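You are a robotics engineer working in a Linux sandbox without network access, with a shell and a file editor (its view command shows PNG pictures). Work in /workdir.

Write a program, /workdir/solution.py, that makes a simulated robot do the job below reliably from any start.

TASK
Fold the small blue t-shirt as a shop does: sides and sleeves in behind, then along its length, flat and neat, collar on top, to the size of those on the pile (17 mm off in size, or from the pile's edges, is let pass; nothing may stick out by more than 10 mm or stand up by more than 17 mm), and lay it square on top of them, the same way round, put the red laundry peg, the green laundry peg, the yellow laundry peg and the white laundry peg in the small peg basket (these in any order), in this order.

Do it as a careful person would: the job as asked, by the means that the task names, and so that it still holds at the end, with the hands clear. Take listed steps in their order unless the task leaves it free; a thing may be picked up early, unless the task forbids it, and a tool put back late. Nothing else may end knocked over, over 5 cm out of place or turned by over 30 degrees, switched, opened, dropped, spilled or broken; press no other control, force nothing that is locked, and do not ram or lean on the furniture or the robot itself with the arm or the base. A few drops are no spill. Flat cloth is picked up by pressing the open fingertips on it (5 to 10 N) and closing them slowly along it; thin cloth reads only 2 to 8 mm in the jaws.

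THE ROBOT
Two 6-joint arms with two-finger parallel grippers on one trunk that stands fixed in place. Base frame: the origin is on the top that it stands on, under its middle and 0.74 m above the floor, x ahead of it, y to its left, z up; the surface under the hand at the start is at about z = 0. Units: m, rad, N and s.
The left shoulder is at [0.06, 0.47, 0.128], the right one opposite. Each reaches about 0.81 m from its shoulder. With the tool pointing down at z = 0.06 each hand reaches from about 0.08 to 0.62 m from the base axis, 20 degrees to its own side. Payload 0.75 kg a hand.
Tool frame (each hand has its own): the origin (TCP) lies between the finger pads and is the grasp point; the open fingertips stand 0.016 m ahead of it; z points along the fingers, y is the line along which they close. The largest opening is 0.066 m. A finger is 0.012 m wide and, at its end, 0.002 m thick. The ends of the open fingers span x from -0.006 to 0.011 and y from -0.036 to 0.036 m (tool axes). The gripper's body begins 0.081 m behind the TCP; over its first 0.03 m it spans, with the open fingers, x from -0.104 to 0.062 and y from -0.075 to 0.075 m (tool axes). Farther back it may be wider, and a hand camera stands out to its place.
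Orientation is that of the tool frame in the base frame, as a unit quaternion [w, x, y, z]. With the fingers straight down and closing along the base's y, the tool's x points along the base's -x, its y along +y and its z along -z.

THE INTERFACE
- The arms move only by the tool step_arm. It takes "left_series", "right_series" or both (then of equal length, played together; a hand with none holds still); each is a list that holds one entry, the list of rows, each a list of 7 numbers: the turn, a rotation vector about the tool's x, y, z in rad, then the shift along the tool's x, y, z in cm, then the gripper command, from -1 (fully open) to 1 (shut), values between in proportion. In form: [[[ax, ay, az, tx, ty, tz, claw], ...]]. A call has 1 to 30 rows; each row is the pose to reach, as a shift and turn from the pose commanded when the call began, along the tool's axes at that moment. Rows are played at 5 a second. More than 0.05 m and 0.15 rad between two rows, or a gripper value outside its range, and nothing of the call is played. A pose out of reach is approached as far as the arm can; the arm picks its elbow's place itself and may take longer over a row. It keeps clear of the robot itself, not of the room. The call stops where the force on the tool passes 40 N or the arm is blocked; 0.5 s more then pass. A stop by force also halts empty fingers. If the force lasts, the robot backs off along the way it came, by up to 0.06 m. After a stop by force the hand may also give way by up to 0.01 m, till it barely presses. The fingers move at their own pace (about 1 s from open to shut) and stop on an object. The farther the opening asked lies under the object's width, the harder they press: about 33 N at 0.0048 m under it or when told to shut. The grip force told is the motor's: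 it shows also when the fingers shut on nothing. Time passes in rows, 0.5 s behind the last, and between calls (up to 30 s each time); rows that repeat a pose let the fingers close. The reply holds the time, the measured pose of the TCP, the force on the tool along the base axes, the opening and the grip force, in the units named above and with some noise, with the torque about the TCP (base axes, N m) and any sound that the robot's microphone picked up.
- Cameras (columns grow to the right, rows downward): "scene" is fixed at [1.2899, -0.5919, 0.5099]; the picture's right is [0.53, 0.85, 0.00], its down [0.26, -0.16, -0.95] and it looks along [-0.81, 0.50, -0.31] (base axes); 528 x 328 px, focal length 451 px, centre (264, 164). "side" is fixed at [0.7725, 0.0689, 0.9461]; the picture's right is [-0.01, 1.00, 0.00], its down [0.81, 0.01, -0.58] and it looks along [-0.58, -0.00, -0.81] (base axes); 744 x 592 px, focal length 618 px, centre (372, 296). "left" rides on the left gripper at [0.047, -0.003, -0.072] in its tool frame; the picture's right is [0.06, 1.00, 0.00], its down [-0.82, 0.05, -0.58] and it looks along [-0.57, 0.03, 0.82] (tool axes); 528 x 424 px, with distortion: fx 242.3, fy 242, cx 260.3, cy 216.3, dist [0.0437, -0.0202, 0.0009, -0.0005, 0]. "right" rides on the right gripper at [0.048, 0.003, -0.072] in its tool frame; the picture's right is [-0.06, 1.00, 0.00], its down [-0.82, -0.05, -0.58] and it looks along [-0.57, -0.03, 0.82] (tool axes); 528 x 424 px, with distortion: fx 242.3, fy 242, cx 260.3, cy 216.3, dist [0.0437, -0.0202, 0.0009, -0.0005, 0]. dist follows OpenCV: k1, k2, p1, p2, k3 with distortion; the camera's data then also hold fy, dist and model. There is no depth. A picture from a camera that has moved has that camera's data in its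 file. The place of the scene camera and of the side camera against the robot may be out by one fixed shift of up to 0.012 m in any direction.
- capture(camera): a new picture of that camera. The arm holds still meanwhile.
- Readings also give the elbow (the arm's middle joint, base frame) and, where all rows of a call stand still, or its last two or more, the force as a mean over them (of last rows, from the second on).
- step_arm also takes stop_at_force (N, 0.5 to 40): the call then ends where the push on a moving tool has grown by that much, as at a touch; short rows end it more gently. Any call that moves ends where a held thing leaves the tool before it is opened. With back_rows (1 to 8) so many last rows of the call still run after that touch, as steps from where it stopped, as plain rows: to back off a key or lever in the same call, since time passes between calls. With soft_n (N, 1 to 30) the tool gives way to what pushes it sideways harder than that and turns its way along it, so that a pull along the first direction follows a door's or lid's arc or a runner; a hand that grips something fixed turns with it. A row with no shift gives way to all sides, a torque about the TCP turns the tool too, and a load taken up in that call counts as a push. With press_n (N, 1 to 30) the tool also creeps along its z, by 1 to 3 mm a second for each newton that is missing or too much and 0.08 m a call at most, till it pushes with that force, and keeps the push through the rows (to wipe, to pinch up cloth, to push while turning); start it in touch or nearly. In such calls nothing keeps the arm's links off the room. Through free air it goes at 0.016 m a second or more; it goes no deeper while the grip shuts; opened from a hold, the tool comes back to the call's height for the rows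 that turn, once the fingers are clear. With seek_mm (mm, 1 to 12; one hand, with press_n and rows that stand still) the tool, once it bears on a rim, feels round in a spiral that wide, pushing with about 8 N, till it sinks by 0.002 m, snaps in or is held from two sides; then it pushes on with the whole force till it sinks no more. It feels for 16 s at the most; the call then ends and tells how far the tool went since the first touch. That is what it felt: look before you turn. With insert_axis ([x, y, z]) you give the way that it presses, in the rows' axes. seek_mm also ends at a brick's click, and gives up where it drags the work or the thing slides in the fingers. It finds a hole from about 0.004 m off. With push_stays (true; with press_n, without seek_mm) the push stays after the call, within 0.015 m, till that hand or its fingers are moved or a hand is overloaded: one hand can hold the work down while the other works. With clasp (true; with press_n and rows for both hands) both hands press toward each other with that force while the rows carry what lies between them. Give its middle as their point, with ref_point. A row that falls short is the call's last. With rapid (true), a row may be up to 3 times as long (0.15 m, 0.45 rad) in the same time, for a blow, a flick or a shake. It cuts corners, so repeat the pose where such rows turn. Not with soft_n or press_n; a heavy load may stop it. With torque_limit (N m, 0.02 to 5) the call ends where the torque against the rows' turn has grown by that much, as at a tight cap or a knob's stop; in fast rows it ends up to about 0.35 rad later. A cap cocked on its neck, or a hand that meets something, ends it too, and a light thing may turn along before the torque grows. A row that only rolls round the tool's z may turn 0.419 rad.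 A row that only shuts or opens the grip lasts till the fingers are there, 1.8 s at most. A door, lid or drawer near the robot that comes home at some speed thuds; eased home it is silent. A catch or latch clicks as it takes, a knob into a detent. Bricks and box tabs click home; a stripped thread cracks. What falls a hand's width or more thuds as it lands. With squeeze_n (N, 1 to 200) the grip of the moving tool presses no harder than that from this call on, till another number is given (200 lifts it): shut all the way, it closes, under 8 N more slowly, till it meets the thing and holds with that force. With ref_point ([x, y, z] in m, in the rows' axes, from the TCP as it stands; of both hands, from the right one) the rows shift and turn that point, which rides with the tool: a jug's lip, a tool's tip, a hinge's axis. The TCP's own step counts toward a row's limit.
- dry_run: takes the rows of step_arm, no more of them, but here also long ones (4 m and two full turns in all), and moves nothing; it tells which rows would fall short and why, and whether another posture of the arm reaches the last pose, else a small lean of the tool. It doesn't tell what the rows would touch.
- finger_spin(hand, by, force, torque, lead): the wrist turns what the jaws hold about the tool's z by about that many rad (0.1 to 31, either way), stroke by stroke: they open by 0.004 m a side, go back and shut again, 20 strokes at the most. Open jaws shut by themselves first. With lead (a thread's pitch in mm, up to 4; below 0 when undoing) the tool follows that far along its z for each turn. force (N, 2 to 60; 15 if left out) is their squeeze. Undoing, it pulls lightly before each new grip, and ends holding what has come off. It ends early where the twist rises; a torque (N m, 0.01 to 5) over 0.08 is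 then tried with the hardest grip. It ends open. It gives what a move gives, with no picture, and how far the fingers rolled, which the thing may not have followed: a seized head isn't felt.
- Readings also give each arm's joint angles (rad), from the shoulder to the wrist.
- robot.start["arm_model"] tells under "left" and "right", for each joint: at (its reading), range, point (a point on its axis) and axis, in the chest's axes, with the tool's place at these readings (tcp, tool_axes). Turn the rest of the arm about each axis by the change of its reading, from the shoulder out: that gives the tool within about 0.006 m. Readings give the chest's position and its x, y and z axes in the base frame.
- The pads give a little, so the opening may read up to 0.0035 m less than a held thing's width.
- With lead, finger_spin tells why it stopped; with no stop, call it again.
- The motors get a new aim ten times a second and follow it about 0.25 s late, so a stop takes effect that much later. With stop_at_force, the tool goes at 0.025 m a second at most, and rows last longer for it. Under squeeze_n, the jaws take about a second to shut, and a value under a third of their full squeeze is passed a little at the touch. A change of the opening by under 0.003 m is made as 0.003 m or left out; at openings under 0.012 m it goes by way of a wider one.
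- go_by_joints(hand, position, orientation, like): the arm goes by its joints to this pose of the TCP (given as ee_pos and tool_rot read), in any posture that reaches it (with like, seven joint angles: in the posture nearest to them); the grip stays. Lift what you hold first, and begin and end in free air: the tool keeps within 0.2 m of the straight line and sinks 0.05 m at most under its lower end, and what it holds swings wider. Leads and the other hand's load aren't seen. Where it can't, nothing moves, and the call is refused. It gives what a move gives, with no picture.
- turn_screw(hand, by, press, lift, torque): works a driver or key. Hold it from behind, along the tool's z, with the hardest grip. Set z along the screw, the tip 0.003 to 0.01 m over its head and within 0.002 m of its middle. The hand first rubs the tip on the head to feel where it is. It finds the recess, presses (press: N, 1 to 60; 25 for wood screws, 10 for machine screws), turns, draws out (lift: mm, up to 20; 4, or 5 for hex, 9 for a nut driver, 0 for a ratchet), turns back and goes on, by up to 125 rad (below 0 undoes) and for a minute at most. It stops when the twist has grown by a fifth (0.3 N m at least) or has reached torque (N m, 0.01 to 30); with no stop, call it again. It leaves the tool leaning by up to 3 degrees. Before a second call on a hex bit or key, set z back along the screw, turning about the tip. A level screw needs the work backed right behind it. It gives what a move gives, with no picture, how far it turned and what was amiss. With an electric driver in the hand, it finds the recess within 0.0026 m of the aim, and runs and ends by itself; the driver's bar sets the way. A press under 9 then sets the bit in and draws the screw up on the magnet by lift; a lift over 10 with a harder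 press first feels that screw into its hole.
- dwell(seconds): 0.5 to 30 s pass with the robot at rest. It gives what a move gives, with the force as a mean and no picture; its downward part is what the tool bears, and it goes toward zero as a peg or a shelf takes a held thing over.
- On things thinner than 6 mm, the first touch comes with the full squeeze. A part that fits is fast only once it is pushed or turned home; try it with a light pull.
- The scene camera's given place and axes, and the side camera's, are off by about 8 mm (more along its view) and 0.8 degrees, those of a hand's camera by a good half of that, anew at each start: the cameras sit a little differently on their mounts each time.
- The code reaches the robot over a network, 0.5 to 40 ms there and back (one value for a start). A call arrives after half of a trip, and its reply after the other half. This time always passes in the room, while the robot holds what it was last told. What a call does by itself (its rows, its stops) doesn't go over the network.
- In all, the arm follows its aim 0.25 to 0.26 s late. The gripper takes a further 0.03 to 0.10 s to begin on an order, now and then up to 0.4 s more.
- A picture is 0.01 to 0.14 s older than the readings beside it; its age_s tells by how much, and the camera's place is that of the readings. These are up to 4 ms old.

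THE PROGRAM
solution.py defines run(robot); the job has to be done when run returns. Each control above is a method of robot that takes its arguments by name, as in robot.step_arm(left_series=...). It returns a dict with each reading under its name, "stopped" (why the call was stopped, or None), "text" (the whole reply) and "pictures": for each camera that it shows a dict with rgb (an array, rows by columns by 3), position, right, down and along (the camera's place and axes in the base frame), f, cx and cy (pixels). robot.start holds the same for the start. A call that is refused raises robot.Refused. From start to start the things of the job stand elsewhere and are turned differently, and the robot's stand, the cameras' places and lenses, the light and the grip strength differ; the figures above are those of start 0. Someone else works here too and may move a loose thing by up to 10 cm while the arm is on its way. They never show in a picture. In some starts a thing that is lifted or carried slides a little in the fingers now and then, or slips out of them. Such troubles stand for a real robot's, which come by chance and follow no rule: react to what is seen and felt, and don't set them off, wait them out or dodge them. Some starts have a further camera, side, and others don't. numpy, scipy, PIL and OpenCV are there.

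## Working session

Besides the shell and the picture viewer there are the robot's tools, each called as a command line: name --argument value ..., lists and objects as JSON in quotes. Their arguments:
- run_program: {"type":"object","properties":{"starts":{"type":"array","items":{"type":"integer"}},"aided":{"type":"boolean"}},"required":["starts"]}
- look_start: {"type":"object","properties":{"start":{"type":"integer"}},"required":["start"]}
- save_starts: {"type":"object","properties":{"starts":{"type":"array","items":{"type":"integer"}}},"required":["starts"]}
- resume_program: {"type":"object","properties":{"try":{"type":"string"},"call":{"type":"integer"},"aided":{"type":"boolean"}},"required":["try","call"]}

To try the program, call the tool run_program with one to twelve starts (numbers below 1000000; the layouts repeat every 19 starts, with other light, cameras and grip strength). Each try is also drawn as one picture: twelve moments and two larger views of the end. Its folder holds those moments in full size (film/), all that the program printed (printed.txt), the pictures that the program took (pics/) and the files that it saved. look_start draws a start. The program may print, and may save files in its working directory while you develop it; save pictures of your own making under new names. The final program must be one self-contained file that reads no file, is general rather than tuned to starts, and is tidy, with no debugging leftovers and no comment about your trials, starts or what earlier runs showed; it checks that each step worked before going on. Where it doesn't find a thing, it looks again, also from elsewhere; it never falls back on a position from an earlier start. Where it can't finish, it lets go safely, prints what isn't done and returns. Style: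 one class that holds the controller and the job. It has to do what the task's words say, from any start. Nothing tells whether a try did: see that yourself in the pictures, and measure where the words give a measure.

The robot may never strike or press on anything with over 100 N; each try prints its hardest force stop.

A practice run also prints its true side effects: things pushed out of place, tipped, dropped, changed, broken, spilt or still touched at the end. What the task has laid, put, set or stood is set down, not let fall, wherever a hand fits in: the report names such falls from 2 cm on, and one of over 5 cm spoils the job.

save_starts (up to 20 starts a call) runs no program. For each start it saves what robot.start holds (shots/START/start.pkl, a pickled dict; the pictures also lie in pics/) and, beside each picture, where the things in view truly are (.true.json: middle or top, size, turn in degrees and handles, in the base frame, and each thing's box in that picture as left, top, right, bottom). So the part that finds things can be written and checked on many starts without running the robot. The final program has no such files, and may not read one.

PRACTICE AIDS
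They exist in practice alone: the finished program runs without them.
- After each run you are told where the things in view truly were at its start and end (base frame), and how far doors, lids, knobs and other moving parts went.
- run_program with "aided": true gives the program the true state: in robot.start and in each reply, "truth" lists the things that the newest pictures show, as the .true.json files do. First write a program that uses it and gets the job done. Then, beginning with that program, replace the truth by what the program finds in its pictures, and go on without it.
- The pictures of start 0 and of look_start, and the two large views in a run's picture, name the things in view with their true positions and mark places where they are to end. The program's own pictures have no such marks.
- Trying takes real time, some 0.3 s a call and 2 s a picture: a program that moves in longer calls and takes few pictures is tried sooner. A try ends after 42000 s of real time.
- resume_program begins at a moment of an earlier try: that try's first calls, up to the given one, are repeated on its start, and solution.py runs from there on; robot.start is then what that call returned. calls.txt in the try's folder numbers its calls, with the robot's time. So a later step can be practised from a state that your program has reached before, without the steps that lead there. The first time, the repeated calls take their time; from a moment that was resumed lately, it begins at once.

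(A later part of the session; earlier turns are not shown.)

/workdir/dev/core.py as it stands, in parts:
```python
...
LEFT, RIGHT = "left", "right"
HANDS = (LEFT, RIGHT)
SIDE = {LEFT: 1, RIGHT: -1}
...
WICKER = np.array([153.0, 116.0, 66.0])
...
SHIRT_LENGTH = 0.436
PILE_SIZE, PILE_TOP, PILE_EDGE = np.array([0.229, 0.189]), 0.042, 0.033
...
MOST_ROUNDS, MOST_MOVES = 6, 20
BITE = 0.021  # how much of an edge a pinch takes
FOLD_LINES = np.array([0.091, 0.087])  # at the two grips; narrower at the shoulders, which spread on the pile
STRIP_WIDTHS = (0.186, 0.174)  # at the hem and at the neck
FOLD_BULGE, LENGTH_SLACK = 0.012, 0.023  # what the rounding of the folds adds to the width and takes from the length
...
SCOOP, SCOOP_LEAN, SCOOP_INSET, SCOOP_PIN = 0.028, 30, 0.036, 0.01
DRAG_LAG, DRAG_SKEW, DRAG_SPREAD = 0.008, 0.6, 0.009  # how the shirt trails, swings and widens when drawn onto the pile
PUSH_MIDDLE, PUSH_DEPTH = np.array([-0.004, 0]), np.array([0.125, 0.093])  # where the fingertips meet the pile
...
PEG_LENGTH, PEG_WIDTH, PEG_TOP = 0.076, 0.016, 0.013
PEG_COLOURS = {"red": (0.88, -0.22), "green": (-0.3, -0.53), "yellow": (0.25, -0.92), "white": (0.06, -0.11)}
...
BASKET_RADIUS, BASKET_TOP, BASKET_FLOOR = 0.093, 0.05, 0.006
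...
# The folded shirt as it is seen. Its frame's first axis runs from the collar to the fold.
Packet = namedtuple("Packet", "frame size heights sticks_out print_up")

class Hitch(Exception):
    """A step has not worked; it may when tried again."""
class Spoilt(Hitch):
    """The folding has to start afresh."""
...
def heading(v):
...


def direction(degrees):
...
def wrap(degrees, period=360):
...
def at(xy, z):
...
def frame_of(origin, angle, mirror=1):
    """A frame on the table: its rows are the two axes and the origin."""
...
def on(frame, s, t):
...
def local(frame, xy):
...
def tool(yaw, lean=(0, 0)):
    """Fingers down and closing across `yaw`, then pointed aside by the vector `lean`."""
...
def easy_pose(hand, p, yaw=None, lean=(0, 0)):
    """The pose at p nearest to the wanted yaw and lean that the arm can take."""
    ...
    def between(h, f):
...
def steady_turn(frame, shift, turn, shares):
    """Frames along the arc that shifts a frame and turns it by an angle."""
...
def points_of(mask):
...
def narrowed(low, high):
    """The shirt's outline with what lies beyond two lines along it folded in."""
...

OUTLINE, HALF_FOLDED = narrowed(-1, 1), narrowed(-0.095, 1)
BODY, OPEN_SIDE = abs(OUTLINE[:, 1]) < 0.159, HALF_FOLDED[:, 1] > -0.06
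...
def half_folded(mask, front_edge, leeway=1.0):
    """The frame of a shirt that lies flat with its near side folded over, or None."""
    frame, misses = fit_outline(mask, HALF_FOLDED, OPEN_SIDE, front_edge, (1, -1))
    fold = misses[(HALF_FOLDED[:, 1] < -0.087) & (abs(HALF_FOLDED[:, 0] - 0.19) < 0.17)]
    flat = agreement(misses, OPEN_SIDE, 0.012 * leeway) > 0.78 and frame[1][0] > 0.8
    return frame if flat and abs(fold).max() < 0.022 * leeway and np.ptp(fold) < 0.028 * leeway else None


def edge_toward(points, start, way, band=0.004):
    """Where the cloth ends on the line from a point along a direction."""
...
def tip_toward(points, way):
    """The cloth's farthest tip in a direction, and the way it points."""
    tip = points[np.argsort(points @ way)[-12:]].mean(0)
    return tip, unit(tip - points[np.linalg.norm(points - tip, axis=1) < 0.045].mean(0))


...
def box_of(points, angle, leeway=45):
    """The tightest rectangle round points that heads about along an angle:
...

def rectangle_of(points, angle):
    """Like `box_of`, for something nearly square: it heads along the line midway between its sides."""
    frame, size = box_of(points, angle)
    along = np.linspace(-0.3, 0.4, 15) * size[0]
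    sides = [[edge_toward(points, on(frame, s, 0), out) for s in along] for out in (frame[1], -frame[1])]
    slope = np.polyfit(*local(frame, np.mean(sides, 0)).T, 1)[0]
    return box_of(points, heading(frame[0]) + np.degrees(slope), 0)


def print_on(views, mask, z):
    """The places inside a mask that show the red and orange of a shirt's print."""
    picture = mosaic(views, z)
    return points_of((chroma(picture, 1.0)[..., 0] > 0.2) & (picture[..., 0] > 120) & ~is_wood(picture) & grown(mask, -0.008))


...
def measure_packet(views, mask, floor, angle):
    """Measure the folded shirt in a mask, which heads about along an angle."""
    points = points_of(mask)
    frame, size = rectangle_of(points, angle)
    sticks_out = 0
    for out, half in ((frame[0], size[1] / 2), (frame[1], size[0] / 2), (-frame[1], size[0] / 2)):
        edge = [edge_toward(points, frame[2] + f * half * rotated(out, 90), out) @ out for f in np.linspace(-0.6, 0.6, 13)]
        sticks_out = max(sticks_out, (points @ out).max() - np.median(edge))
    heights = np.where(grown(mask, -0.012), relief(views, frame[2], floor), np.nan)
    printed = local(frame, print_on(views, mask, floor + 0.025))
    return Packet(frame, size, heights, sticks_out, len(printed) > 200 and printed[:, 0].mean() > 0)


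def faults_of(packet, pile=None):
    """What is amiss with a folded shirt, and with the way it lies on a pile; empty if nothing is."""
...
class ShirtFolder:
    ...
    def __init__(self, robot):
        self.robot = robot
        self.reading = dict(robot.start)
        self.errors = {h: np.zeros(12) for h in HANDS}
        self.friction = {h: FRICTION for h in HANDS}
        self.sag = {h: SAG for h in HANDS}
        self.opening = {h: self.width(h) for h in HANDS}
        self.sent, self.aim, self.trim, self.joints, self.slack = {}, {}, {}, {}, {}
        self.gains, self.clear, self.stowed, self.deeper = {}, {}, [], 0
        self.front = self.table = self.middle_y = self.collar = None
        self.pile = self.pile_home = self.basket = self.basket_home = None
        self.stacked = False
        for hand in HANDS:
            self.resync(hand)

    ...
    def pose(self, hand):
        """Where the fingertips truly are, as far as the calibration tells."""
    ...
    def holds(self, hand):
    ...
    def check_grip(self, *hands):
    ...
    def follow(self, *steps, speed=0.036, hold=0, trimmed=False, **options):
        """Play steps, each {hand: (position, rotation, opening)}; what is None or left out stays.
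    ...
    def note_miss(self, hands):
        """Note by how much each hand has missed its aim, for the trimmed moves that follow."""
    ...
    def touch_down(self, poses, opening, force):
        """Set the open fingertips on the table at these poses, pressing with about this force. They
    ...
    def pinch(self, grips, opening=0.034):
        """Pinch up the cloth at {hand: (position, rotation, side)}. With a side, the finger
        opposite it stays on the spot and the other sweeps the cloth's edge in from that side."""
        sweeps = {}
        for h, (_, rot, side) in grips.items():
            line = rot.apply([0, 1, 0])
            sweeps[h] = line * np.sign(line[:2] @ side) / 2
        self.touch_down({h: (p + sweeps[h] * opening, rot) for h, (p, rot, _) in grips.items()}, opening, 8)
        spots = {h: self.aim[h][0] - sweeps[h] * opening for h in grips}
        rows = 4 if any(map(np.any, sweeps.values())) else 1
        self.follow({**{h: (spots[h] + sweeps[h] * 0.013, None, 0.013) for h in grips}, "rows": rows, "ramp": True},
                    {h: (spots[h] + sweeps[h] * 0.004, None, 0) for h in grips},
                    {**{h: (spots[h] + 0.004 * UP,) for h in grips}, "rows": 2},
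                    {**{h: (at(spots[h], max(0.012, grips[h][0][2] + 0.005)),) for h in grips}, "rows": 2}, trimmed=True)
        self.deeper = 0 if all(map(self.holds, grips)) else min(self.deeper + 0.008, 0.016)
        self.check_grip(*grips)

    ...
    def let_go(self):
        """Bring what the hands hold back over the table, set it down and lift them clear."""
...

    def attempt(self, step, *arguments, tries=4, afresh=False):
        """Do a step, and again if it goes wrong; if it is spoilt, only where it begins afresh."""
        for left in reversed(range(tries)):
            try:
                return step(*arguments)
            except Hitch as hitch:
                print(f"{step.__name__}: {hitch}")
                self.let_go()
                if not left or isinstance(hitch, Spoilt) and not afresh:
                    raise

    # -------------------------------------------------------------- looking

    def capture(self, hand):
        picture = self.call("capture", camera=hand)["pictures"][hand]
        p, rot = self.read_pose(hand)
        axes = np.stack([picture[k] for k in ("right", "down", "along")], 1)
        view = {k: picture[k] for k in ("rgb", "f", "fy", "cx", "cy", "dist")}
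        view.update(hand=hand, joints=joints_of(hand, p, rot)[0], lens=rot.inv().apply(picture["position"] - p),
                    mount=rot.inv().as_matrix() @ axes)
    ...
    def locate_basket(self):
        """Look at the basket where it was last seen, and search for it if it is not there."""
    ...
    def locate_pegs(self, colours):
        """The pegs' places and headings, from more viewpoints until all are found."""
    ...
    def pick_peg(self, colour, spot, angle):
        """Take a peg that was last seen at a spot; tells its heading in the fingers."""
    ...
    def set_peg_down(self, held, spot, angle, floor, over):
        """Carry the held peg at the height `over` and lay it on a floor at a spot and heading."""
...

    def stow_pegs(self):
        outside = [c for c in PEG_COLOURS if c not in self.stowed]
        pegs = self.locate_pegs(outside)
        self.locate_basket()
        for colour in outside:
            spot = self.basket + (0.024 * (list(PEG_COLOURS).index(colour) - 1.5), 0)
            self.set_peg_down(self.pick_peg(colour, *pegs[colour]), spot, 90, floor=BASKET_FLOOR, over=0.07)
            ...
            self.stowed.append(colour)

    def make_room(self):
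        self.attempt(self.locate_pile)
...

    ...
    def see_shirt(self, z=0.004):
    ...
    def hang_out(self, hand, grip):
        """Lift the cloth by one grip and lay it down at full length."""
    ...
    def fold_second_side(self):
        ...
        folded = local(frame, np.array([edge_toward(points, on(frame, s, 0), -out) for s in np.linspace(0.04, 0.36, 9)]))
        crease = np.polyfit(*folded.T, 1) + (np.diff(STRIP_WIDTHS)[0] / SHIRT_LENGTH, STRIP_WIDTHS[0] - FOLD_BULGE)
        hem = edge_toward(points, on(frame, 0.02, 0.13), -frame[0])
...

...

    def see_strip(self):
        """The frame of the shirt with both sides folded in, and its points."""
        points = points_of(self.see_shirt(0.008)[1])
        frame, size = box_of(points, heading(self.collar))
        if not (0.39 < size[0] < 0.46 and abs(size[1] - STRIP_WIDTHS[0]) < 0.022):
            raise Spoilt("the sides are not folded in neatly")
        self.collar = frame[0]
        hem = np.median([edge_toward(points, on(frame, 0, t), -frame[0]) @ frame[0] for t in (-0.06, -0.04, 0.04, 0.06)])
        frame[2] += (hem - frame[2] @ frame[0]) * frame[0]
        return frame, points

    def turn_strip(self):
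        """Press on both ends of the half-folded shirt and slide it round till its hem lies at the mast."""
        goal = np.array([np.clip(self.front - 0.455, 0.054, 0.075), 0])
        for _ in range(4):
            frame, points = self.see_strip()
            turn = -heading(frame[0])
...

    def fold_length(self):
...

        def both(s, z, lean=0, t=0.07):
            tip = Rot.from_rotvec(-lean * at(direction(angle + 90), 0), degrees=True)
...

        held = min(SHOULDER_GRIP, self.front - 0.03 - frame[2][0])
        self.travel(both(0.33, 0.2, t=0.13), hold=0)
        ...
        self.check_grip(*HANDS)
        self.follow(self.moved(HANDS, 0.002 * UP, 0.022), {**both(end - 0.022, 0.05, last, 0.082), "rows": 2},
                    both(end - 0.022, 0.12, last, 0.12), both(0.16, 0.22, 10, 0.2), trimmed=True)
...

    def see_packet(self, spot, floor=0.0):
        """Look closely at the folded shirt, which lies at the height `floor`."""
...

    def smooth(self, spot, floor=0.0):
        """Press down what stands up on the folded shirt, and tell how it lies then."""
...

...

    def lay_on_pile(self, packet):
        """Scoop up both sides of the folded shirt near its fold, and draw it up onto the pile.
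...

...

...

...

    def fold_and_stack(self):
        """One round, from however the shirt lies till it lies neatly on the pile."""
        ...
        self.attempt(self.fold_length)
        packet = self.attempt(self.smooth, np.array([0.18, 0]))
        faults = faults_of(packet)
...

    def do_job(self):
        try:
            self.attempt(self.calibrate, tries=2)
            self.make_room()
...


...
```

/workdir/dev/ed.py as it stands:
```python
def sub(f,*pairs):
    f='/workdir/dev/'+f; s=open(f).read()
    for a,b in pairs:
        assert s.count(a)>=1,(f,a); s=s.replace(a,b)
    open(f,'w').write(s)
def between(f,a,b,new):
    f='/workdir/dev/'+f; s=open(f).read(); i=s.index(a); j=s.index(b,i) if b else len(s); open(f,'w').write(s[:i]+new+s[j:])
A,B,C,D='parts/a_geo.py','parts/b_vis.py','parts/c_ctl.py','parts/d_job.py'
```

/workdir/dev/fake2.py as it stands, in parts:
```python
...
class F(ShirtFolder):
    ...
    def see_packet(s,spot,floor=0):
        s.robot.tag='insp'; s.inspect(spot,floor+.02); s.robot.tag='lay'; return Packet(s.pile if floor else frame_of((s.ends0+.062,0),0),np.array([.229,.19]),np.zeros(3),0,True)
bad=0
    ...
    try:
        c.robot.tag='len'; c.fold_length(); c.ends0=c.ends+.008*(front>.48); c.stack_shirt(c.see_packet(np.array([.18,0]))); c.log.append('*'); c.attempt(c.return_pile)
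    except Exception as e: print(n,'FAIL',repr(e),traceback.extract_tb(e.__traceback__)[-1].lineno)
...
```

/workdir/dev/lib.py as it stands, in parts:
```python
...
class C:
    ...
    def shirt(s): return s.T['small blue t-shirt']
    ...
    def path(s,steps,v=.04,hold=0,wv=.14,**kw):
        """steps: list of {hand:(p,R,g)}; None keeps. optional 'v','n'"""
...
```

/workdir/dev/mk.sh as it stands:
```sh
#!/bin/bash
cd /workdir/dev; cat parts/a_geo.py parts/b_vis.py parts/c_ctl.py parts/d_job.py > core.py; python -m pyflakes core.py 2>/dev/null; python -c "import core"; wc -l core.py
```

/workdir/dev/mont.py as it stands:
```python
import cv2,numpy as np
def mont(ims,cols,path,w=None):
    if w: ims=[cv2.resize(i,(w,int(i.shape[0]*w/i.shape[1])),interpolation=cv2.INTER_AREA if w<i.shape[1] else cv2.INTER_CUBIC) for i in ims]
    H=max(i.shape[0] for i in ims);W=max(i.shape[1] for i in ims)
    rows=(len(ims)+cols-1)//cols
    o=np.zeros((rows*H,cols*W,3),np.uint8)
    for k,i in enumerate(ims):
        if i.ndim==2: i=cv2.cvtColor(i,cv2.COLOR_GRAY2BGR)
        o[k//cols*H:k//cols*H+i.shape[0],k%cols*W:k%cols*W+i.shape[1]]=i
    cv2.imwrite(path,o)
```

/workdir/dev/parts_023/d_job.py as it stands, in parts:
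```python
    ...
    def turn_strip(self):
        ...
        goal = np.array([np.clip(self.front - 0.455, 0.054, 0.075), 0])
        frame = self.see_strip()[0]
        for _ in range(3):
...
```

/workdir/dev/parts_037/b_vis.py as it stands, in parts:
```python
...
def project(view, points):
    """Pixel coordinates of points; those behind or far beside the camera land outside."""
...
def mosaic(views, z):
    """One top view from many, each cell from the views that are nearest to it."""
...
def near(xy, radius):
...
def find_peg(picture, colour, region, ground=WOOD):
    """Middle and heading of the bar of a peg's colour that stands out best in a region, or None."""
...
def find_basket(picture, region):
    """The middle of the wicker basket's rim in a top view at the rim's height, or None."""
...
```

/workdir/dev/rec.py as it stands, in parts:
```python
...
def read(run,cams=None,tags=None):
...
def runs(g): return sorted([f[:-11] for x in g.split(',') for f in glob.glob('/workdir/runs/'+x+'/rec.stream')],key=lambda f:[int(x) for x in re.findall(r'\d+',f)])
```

```bash
cd /workdir; cat > dev/t41.py <<'EOF'
import sys,re; sys.path.insert(0,'/workdir/dev')
from off import *
import rec as REC, collections
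C=collections.Counter()
for run in REC.runs(sys.argv[1]):
    for r in REC.read(run,('view',)):
        v=r['pic']; b=r['truth'].get('small peg basket')
        if v['hand']!=RIGHT or not b: continue
        c=np.array(b['centre'][:2])
        if not .28<v['position'][2]<.36 or np.linalg.norm(project(v,at(c,.02)[None])[0]-(260,200))>75: continue
        pic=mosaic([v],PEG_TOP+BASKET_FLOOR); m=find_basket(mosaic([v],BASKET_TOP),near(c,.03))
        if m is None: C['nobasket']+=1; continue
        for col in PEG_COLOURS:
            t=np.linalg.norm(np.array(r['truth'][col+' laundry peg']['centre'][:2])-c)<.07
            f=bool(find_peg(pic,col,near(m,.06),WICKER)); C[col,'in' if t else 'out',f]+=1
            if f!=t: print(run[-3:],r['n'],col,t,f)
print(sorted(C.items(),key=str))
EOF
time python dev/t41.py '037_start*,034_start10[0-5]'
```

```text
[(('green', 'in', True), 51), (('green', 'out', False), 102), (('red', 'in', True), 68), (('red', 'out', False), 85), (('white', 'in', True), 17), (('white', 'out', False), 136), (('yellow', 'in', True), 34), (('yellow', 'out', False), 119)]
real	2m34.039s
user	2m31.584s
sys	0m2.319s
```

```bash
cd /workdir/dev; cat > /tmp/e4.py <<'EOF'
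import sys; sys.path.insert(0,'/workdir/dev')
from ed import *
between(A,'BITE = 0.021','DRAG_LAG, DRAG','''BITE, DEEPER = 0.021, 0.008  # how much of an edge a pinch takes, and how much more after a miss
FOLD_GRIPS, FOLD_LINES = np.array([0.028, 0.39]), np.array([0.088, 0.079])  # where the first side is folded
CREASE_GAPS = (0.177, 0.167)  # between the side folds at hem and neck; their rounding adds to the width
TURN_GRIPS, SHOULDER_GRIP = np.array([0.045, 0.405]), (0.392, 0.066)
LENGTH_SLACK = 0.023  # what the rounding of the last fold takes from the length
SCOOP, SCOOP_LEAN, SCOOP_INSET, SCOOP_PIN = 0.026, 30, 0.036, 0.01
ALL_LAYERS = 0.00445  # the least that the jaws read on both halves of the folded shirt
''')
sub(A,('DRAG_SPREAD = 0.008, 0.6, 0.009','DRAG_SPREAD = 0.008, 0.4, 0.011'),
('"frame size heights sticks_out print_up"','"frame size holds heights sticks_out print_up"'))
sub(B,('narrowed(-0.095, 1)','narrowed(-0.091, 1)'),('HALF_FOLDED[:, 1] < -0.087','HALF_FOLDED[:, 1] < -0.083'),
('''    tip = points[np.argsort(points @ way)[-12:]].mean(0)
''','''    close = points[np.linalg.norm(points - points[np.argmax(points @ way)], axis=1) < 0.04]
    tip = close[np.argsort(close @ way)[-12:]].mean(0)
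'''),
('''    return Packet(frame, size, heights, sticks_out,''','''    holds = {h: local(frame, edge_toward(points, on(frame, size[0] / 2 - SCOOP_INSET, 0), SIDE[h] * frame[1])) for h in HANDS}
    return Packet(frame, size, holds, heights, sticks_out,'''))
between(B,'def rectangle_of','def print_on','''def midline(points, frame, along):
    """A frame turned and shifted onto the line midway between the two sides of points, at places along it."""
    sides = [[edge_toward(points, on(frame, s, 0), out) for s in along] for out in (frame[1], -frame[1])]
    slope, offset = np.polyfit(*local(frame, np.mean(sides, 0)).T, 1)
    return frame_of(on(frame, 0, offset), heading(frame[0]) + np.degrees(slope))


def rectangle_of(points, angle):
    """Like `box_of`, for something nearly square: it heads along the line midway between its sides."""
    frame, size = box_of(points, angle)
    return box_of(points, heading(midline(points, frame, np.linspace(-0.3, 0.4, 15) * size[0])[0]), 0)


''')
sub(C,('self.gains, self.clear, self.stowed, self.deeper = {}, {}, [], 0','self.gains, self.clear, self.deeper = {}, {}, 0'),
('min(self.deeper + 0.008, 0.016)','min(self.deeper + DEEPER, 2 * DEEPER)'))
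between(C,'    def attempt(','    # -------------------------------------------------------------- looking','''    def attempt(self, step, *arguments, tries=4, afresh=False):
        """Do a step, and again if it goes wrong or its pictures cannot be measured.
        Where it spoils the folding, that helps only if the step begins afresh."""
        for _ in range(tries):
            try:
                return step(*arguments)
            except (Hitch, ValueError, IndexError) as trouble:
                print(f"{step.__name__}: {trouble}")
                self.let_go()
                if isinstance(trouble, Spoilt) and not afresh:
                    raise
        raise Hitch(f"{step.__name__} keeps going wrong")

''')
between(D,'    def stow_pegs','    def make_room','''    def pegs_outside(self):
        """The colours of the pegs that are not seen in the basket."""
        picture = mosaic([self.locate_basket()], PEG_TOP + BASKET_FLOOR)
        return [colour for colour in PEG_COLOURS if not find_peg(picture, colour, near(self.basket, 0.06), WICKER)]

    def stow_pegs(self):
        for colour, peg in self.locate_pegs(self.pegs_outside()).items():
            spot = self.basket + (0.024 * (list(PEG_COLOURS).index(colour) - 1.5), 0)
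            self.set_peg_down(self.pick_peg(colour, *peg), spot, 90, floor=BASKET_FLOOR, over=0.07)
            if colour in self.pegs_outside():
                raise Hitch(f"the {colour} peg is not in the basket")

''')
between(D,'    def see_strip','    def turn_strip','''    def see_strip(self):
        """The frame of the shirt with both sides folded in."""
        points = points_of(self.see_shirt(0.008)[1])
        frame, size = box_of(points, heading(self.collar))
        if not (0.39 < size[0] < 0.46 and 0.163 < size[1] < 0.207):
            raise Spoilt("the sides are not folded in neatly")
        frame = midline(points, frame, np.linspace(-0.18, 0.16, 15))
        self.collar = frame[0]
        hem = np.median([edge_toward(points, on(frame, 0, t), -frame[0]) @ frame[0] for t in (-0.06, -0.04, 0.04, 0.06)])
        frame[2] += (hem - frame[2] @ frame[0]) * frame[0]
        return frame

''')
sub(D,('frame, points = self.see_strip()','frame = self.see_strip()'),
('(np.diff(STRIP_WIDTHS)[0] / SHIRT_LENGTH, STRIP_WIDTHS[0] - FOLD_BULGE)','(np.diff(CREASE_GAPS)[0] / SHIRT_LENGTH, CREASE_GAPS[0])'),
('def both(s, z, lean=0, t=0.07):','def both(s, z, lean=0, t=SHOULDER_GRIP[1]):'),
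('held = min(SHOULDER_GRIP, self','held = min(SHOULDER_GRIP[0], self'),
('0.05, last, 0.082)','0.05, last, 0.08)'),
('self.attempt(self.calibrate, tries=2)','self.attempt(self.calibrate)'))
between(D,'    def lay_on_pile','    def fold_and_stack','''    def lay_on_pile(self, spot):
        """Scoop up both sides of the folded shirt near its fold, and draw it up onto the pile.
        The inner fingers pin the layers while the outer ones sweep in under them."""
        packet = self.see_packet(spot)
        start, bite, felt = packet.frame, SCOOP + self.deeper / 2, {}

        def jaws(frame, opening, z, shut=False):
            lean = min(SCOOP_LEAN, np.degrees(np.arcsin(min(SCOOP_PIN / opening, 1)))) if z < 0.01 else SCOOP_LEAN
            (wide, high), step = opening / 2 * direction(lean), {}
            for h, (s, t) in packet.holds.items():
                p = at(on(frame, s, t + SIDE[h] * (wide - bite)), z + high + felt.get(h, 0))
                step[h] = (p, tool(heading(frame[0]), -lean * SIDE[h] * frame[1]), 0 if shut else opening)
            return step

        def set_down(frame, floor):
            z = floor + 0.012
            self.follow({**jaws(frame, 0.008, z, True), "rows": 3}, jaws(frame, 0.016, z),
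                        {**jaws(frame, 0.064, z), "rows": 5, "ramp": True}, trimmed=True)
            self.follow({h: (self.aim[h][0] + at(0.02 * SIDE[h] * frame[1], 0.09),) for h in HANDS}, trimmed=True)

        self.touch_down({h: pose[:2] for h, pose in jaws(start, 0.05, 0).items()}, 0.05, 8)
        felt = {h: self.aim[h][0][2] - pose[0][2] for h, pose in jaws(start, 0.05, 0).items()}
        self.follow(*({**jaws(start, opening, 0), "rows": 2, "ramp": True} for opening in (0.038, 0.028, 0.02, 0.014)),
                    jaws(start, 0.008, 0.001, True), {**jaws(start, 0.008, 0.02, True), "rows": 2}, trimmed=True)
        felt = {}
        if min(map(self.width, HANDS)) < ALL_LAYERS and self.deeper < 2 * DEEPER:
            self.deeper += DEEPER
            set_down(start, 0)
            raise Hitch("the fingers do not hold all layers")
        self.check_grip(*HANDS)
        goal = frame_of(on(self.pile, DRAG_LAG, 0), heading(self.pile[0]) - DRAG_SKEW)
        shares, heights = zip((0, 0.07), (0.12, 0.105), (0.3, 0.115), (0.5, 0.115), (0.7, 0.10), (0.85, 0.08), (0.95, 0.068))
        way = steady_turn(start, goal[2] - start[2], wrap(heading(goal[0]) - heading(start[0])), shares)
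        self.follow(*(jaws(frame, 0.008, z, True) for frame, z in zip(way, heights)), speed=0.018, hold=1, trimmed=True)
        self.check_grip(*HANDS)
        self.note_miss(HANDS)
        set_down(goal, PILE_TOP)
        self.collar, self.stacked = -goal[0], True

    def clear_pile(self):
        """Take off the pile what lies on it of the shirt."""
        self.stacked = False
        points = points_of(self.see_shirt(PILE_TOP)[1])
        above = points[(abs(local(self.pile, points)) < PILE_SIZE / 2 - 0.025).all(1)]
        if len(above):
            spot = above[np.argmin(np.linalg.norm(above - above.mean(0), axis=1))]
            self.hang_out(RIGHT, (*easy_pose(RIGHT, at(spot, PILE_TOP + 0.004)), np.zeros(2)))

    def make_neat(self, spot, pile=None):
        """Smooth the folded shirt, on the table or on the pile, and check it."""
        packet = self.attempt(self.smooth, spot, 0 if pile is None else PILE_TOP)
        faults = faults_of(packet, pile)
        if faults:
            raise Spoilt(faults)
        return packet

''')
between(D,'        packet = self.attempt(self.smooth, np.array([0.18, 0]))','    def do_job','''        packet = self.make_neat(np.array([0.18, 0]))
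        self.attempt(self.fetch_pile, packet)
        self.attempt(self.lay_on_pile, packet.frame[2])
        self.make_neat(self.pile[2], self.pile)

''')
sub(D,('def smooth(self, spot, floor=0.0):','def smooth(self, spot, floor):'))
EOF
python /tmp/e4.py && bash mk.sh; sed -i "s/Packet(s.pile if floor else frame_of((s.ends0+.062,0),0),np.array(\[.229,.19\]),np.zeros(3),0,True)/Packet(s.pile if floor else frame_of((s.ends0+.062,0),0),np.array([.229,.19]),{h:(.078,.086*SIDE[h]) for h in HANDS},np.zeros(3),0,True)/; s/c.stack_shirt(c.see_packet(np.array(\[.18,0\])))/pk=c.see_packet(np.array([.18,0])); c.fetch_pile(pk); c.attempt(c.lay_on_pile,pk.frame[2]); c.make_neat(c.pile[2],c.pile)/" fake2.py; python fake2.py 1 v 2>&1 | cut -c1-400 | sed 's/.*miss//' | sort | uniq -c | head -30; grep -n "stack_shirt\|stowed\|STRIP_W\|FOLD_BULGE" core.py devx.py
```

```text
1681 core.py
      1  [  0. -10.] |
      1  [ 0. -1.] |
      1  [ 1. 11.] |
      1  [ 2. -2.] |
      1  [ 4. -5.] |
      1  [ 5. 15.] |
      1  [ 9. -2.] |
      1  [-2. -6.] |
      1  [-6. -0.] |
      1  [1. 3.] |
      1  [17. -1.] |
      1  [19.  1.] |
      1  [28. -6.] |
      1  [3. 4.] |
      1  [3. 8.] |
      1  [5. 9.] |
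      1  [6. 7.] |
      1  [6. 9.] |
      1  [9. 5.] |
     38 lay_on_pile: the fingers do not hold all layers
```

```bash
cd /workdir && ls && wc -l dev/core.py solution.py && cat solution.py | head -40
```

```text
dev
pics
runs
shots
solution.py
start0
 1681 dev/core.py
    8 solution.py
 1689 total
import sys; sys.path.insert(0,'/workdir/dev')
from devx import *
def run(robot):
    c=Dev(robot); c.cap=10000
    def job():
        c.do_job()
        if c.stacked: c.see_packet(c.pile[2],PILE_TOP); c.stand_by(LEFT)
    c.go(job)
```

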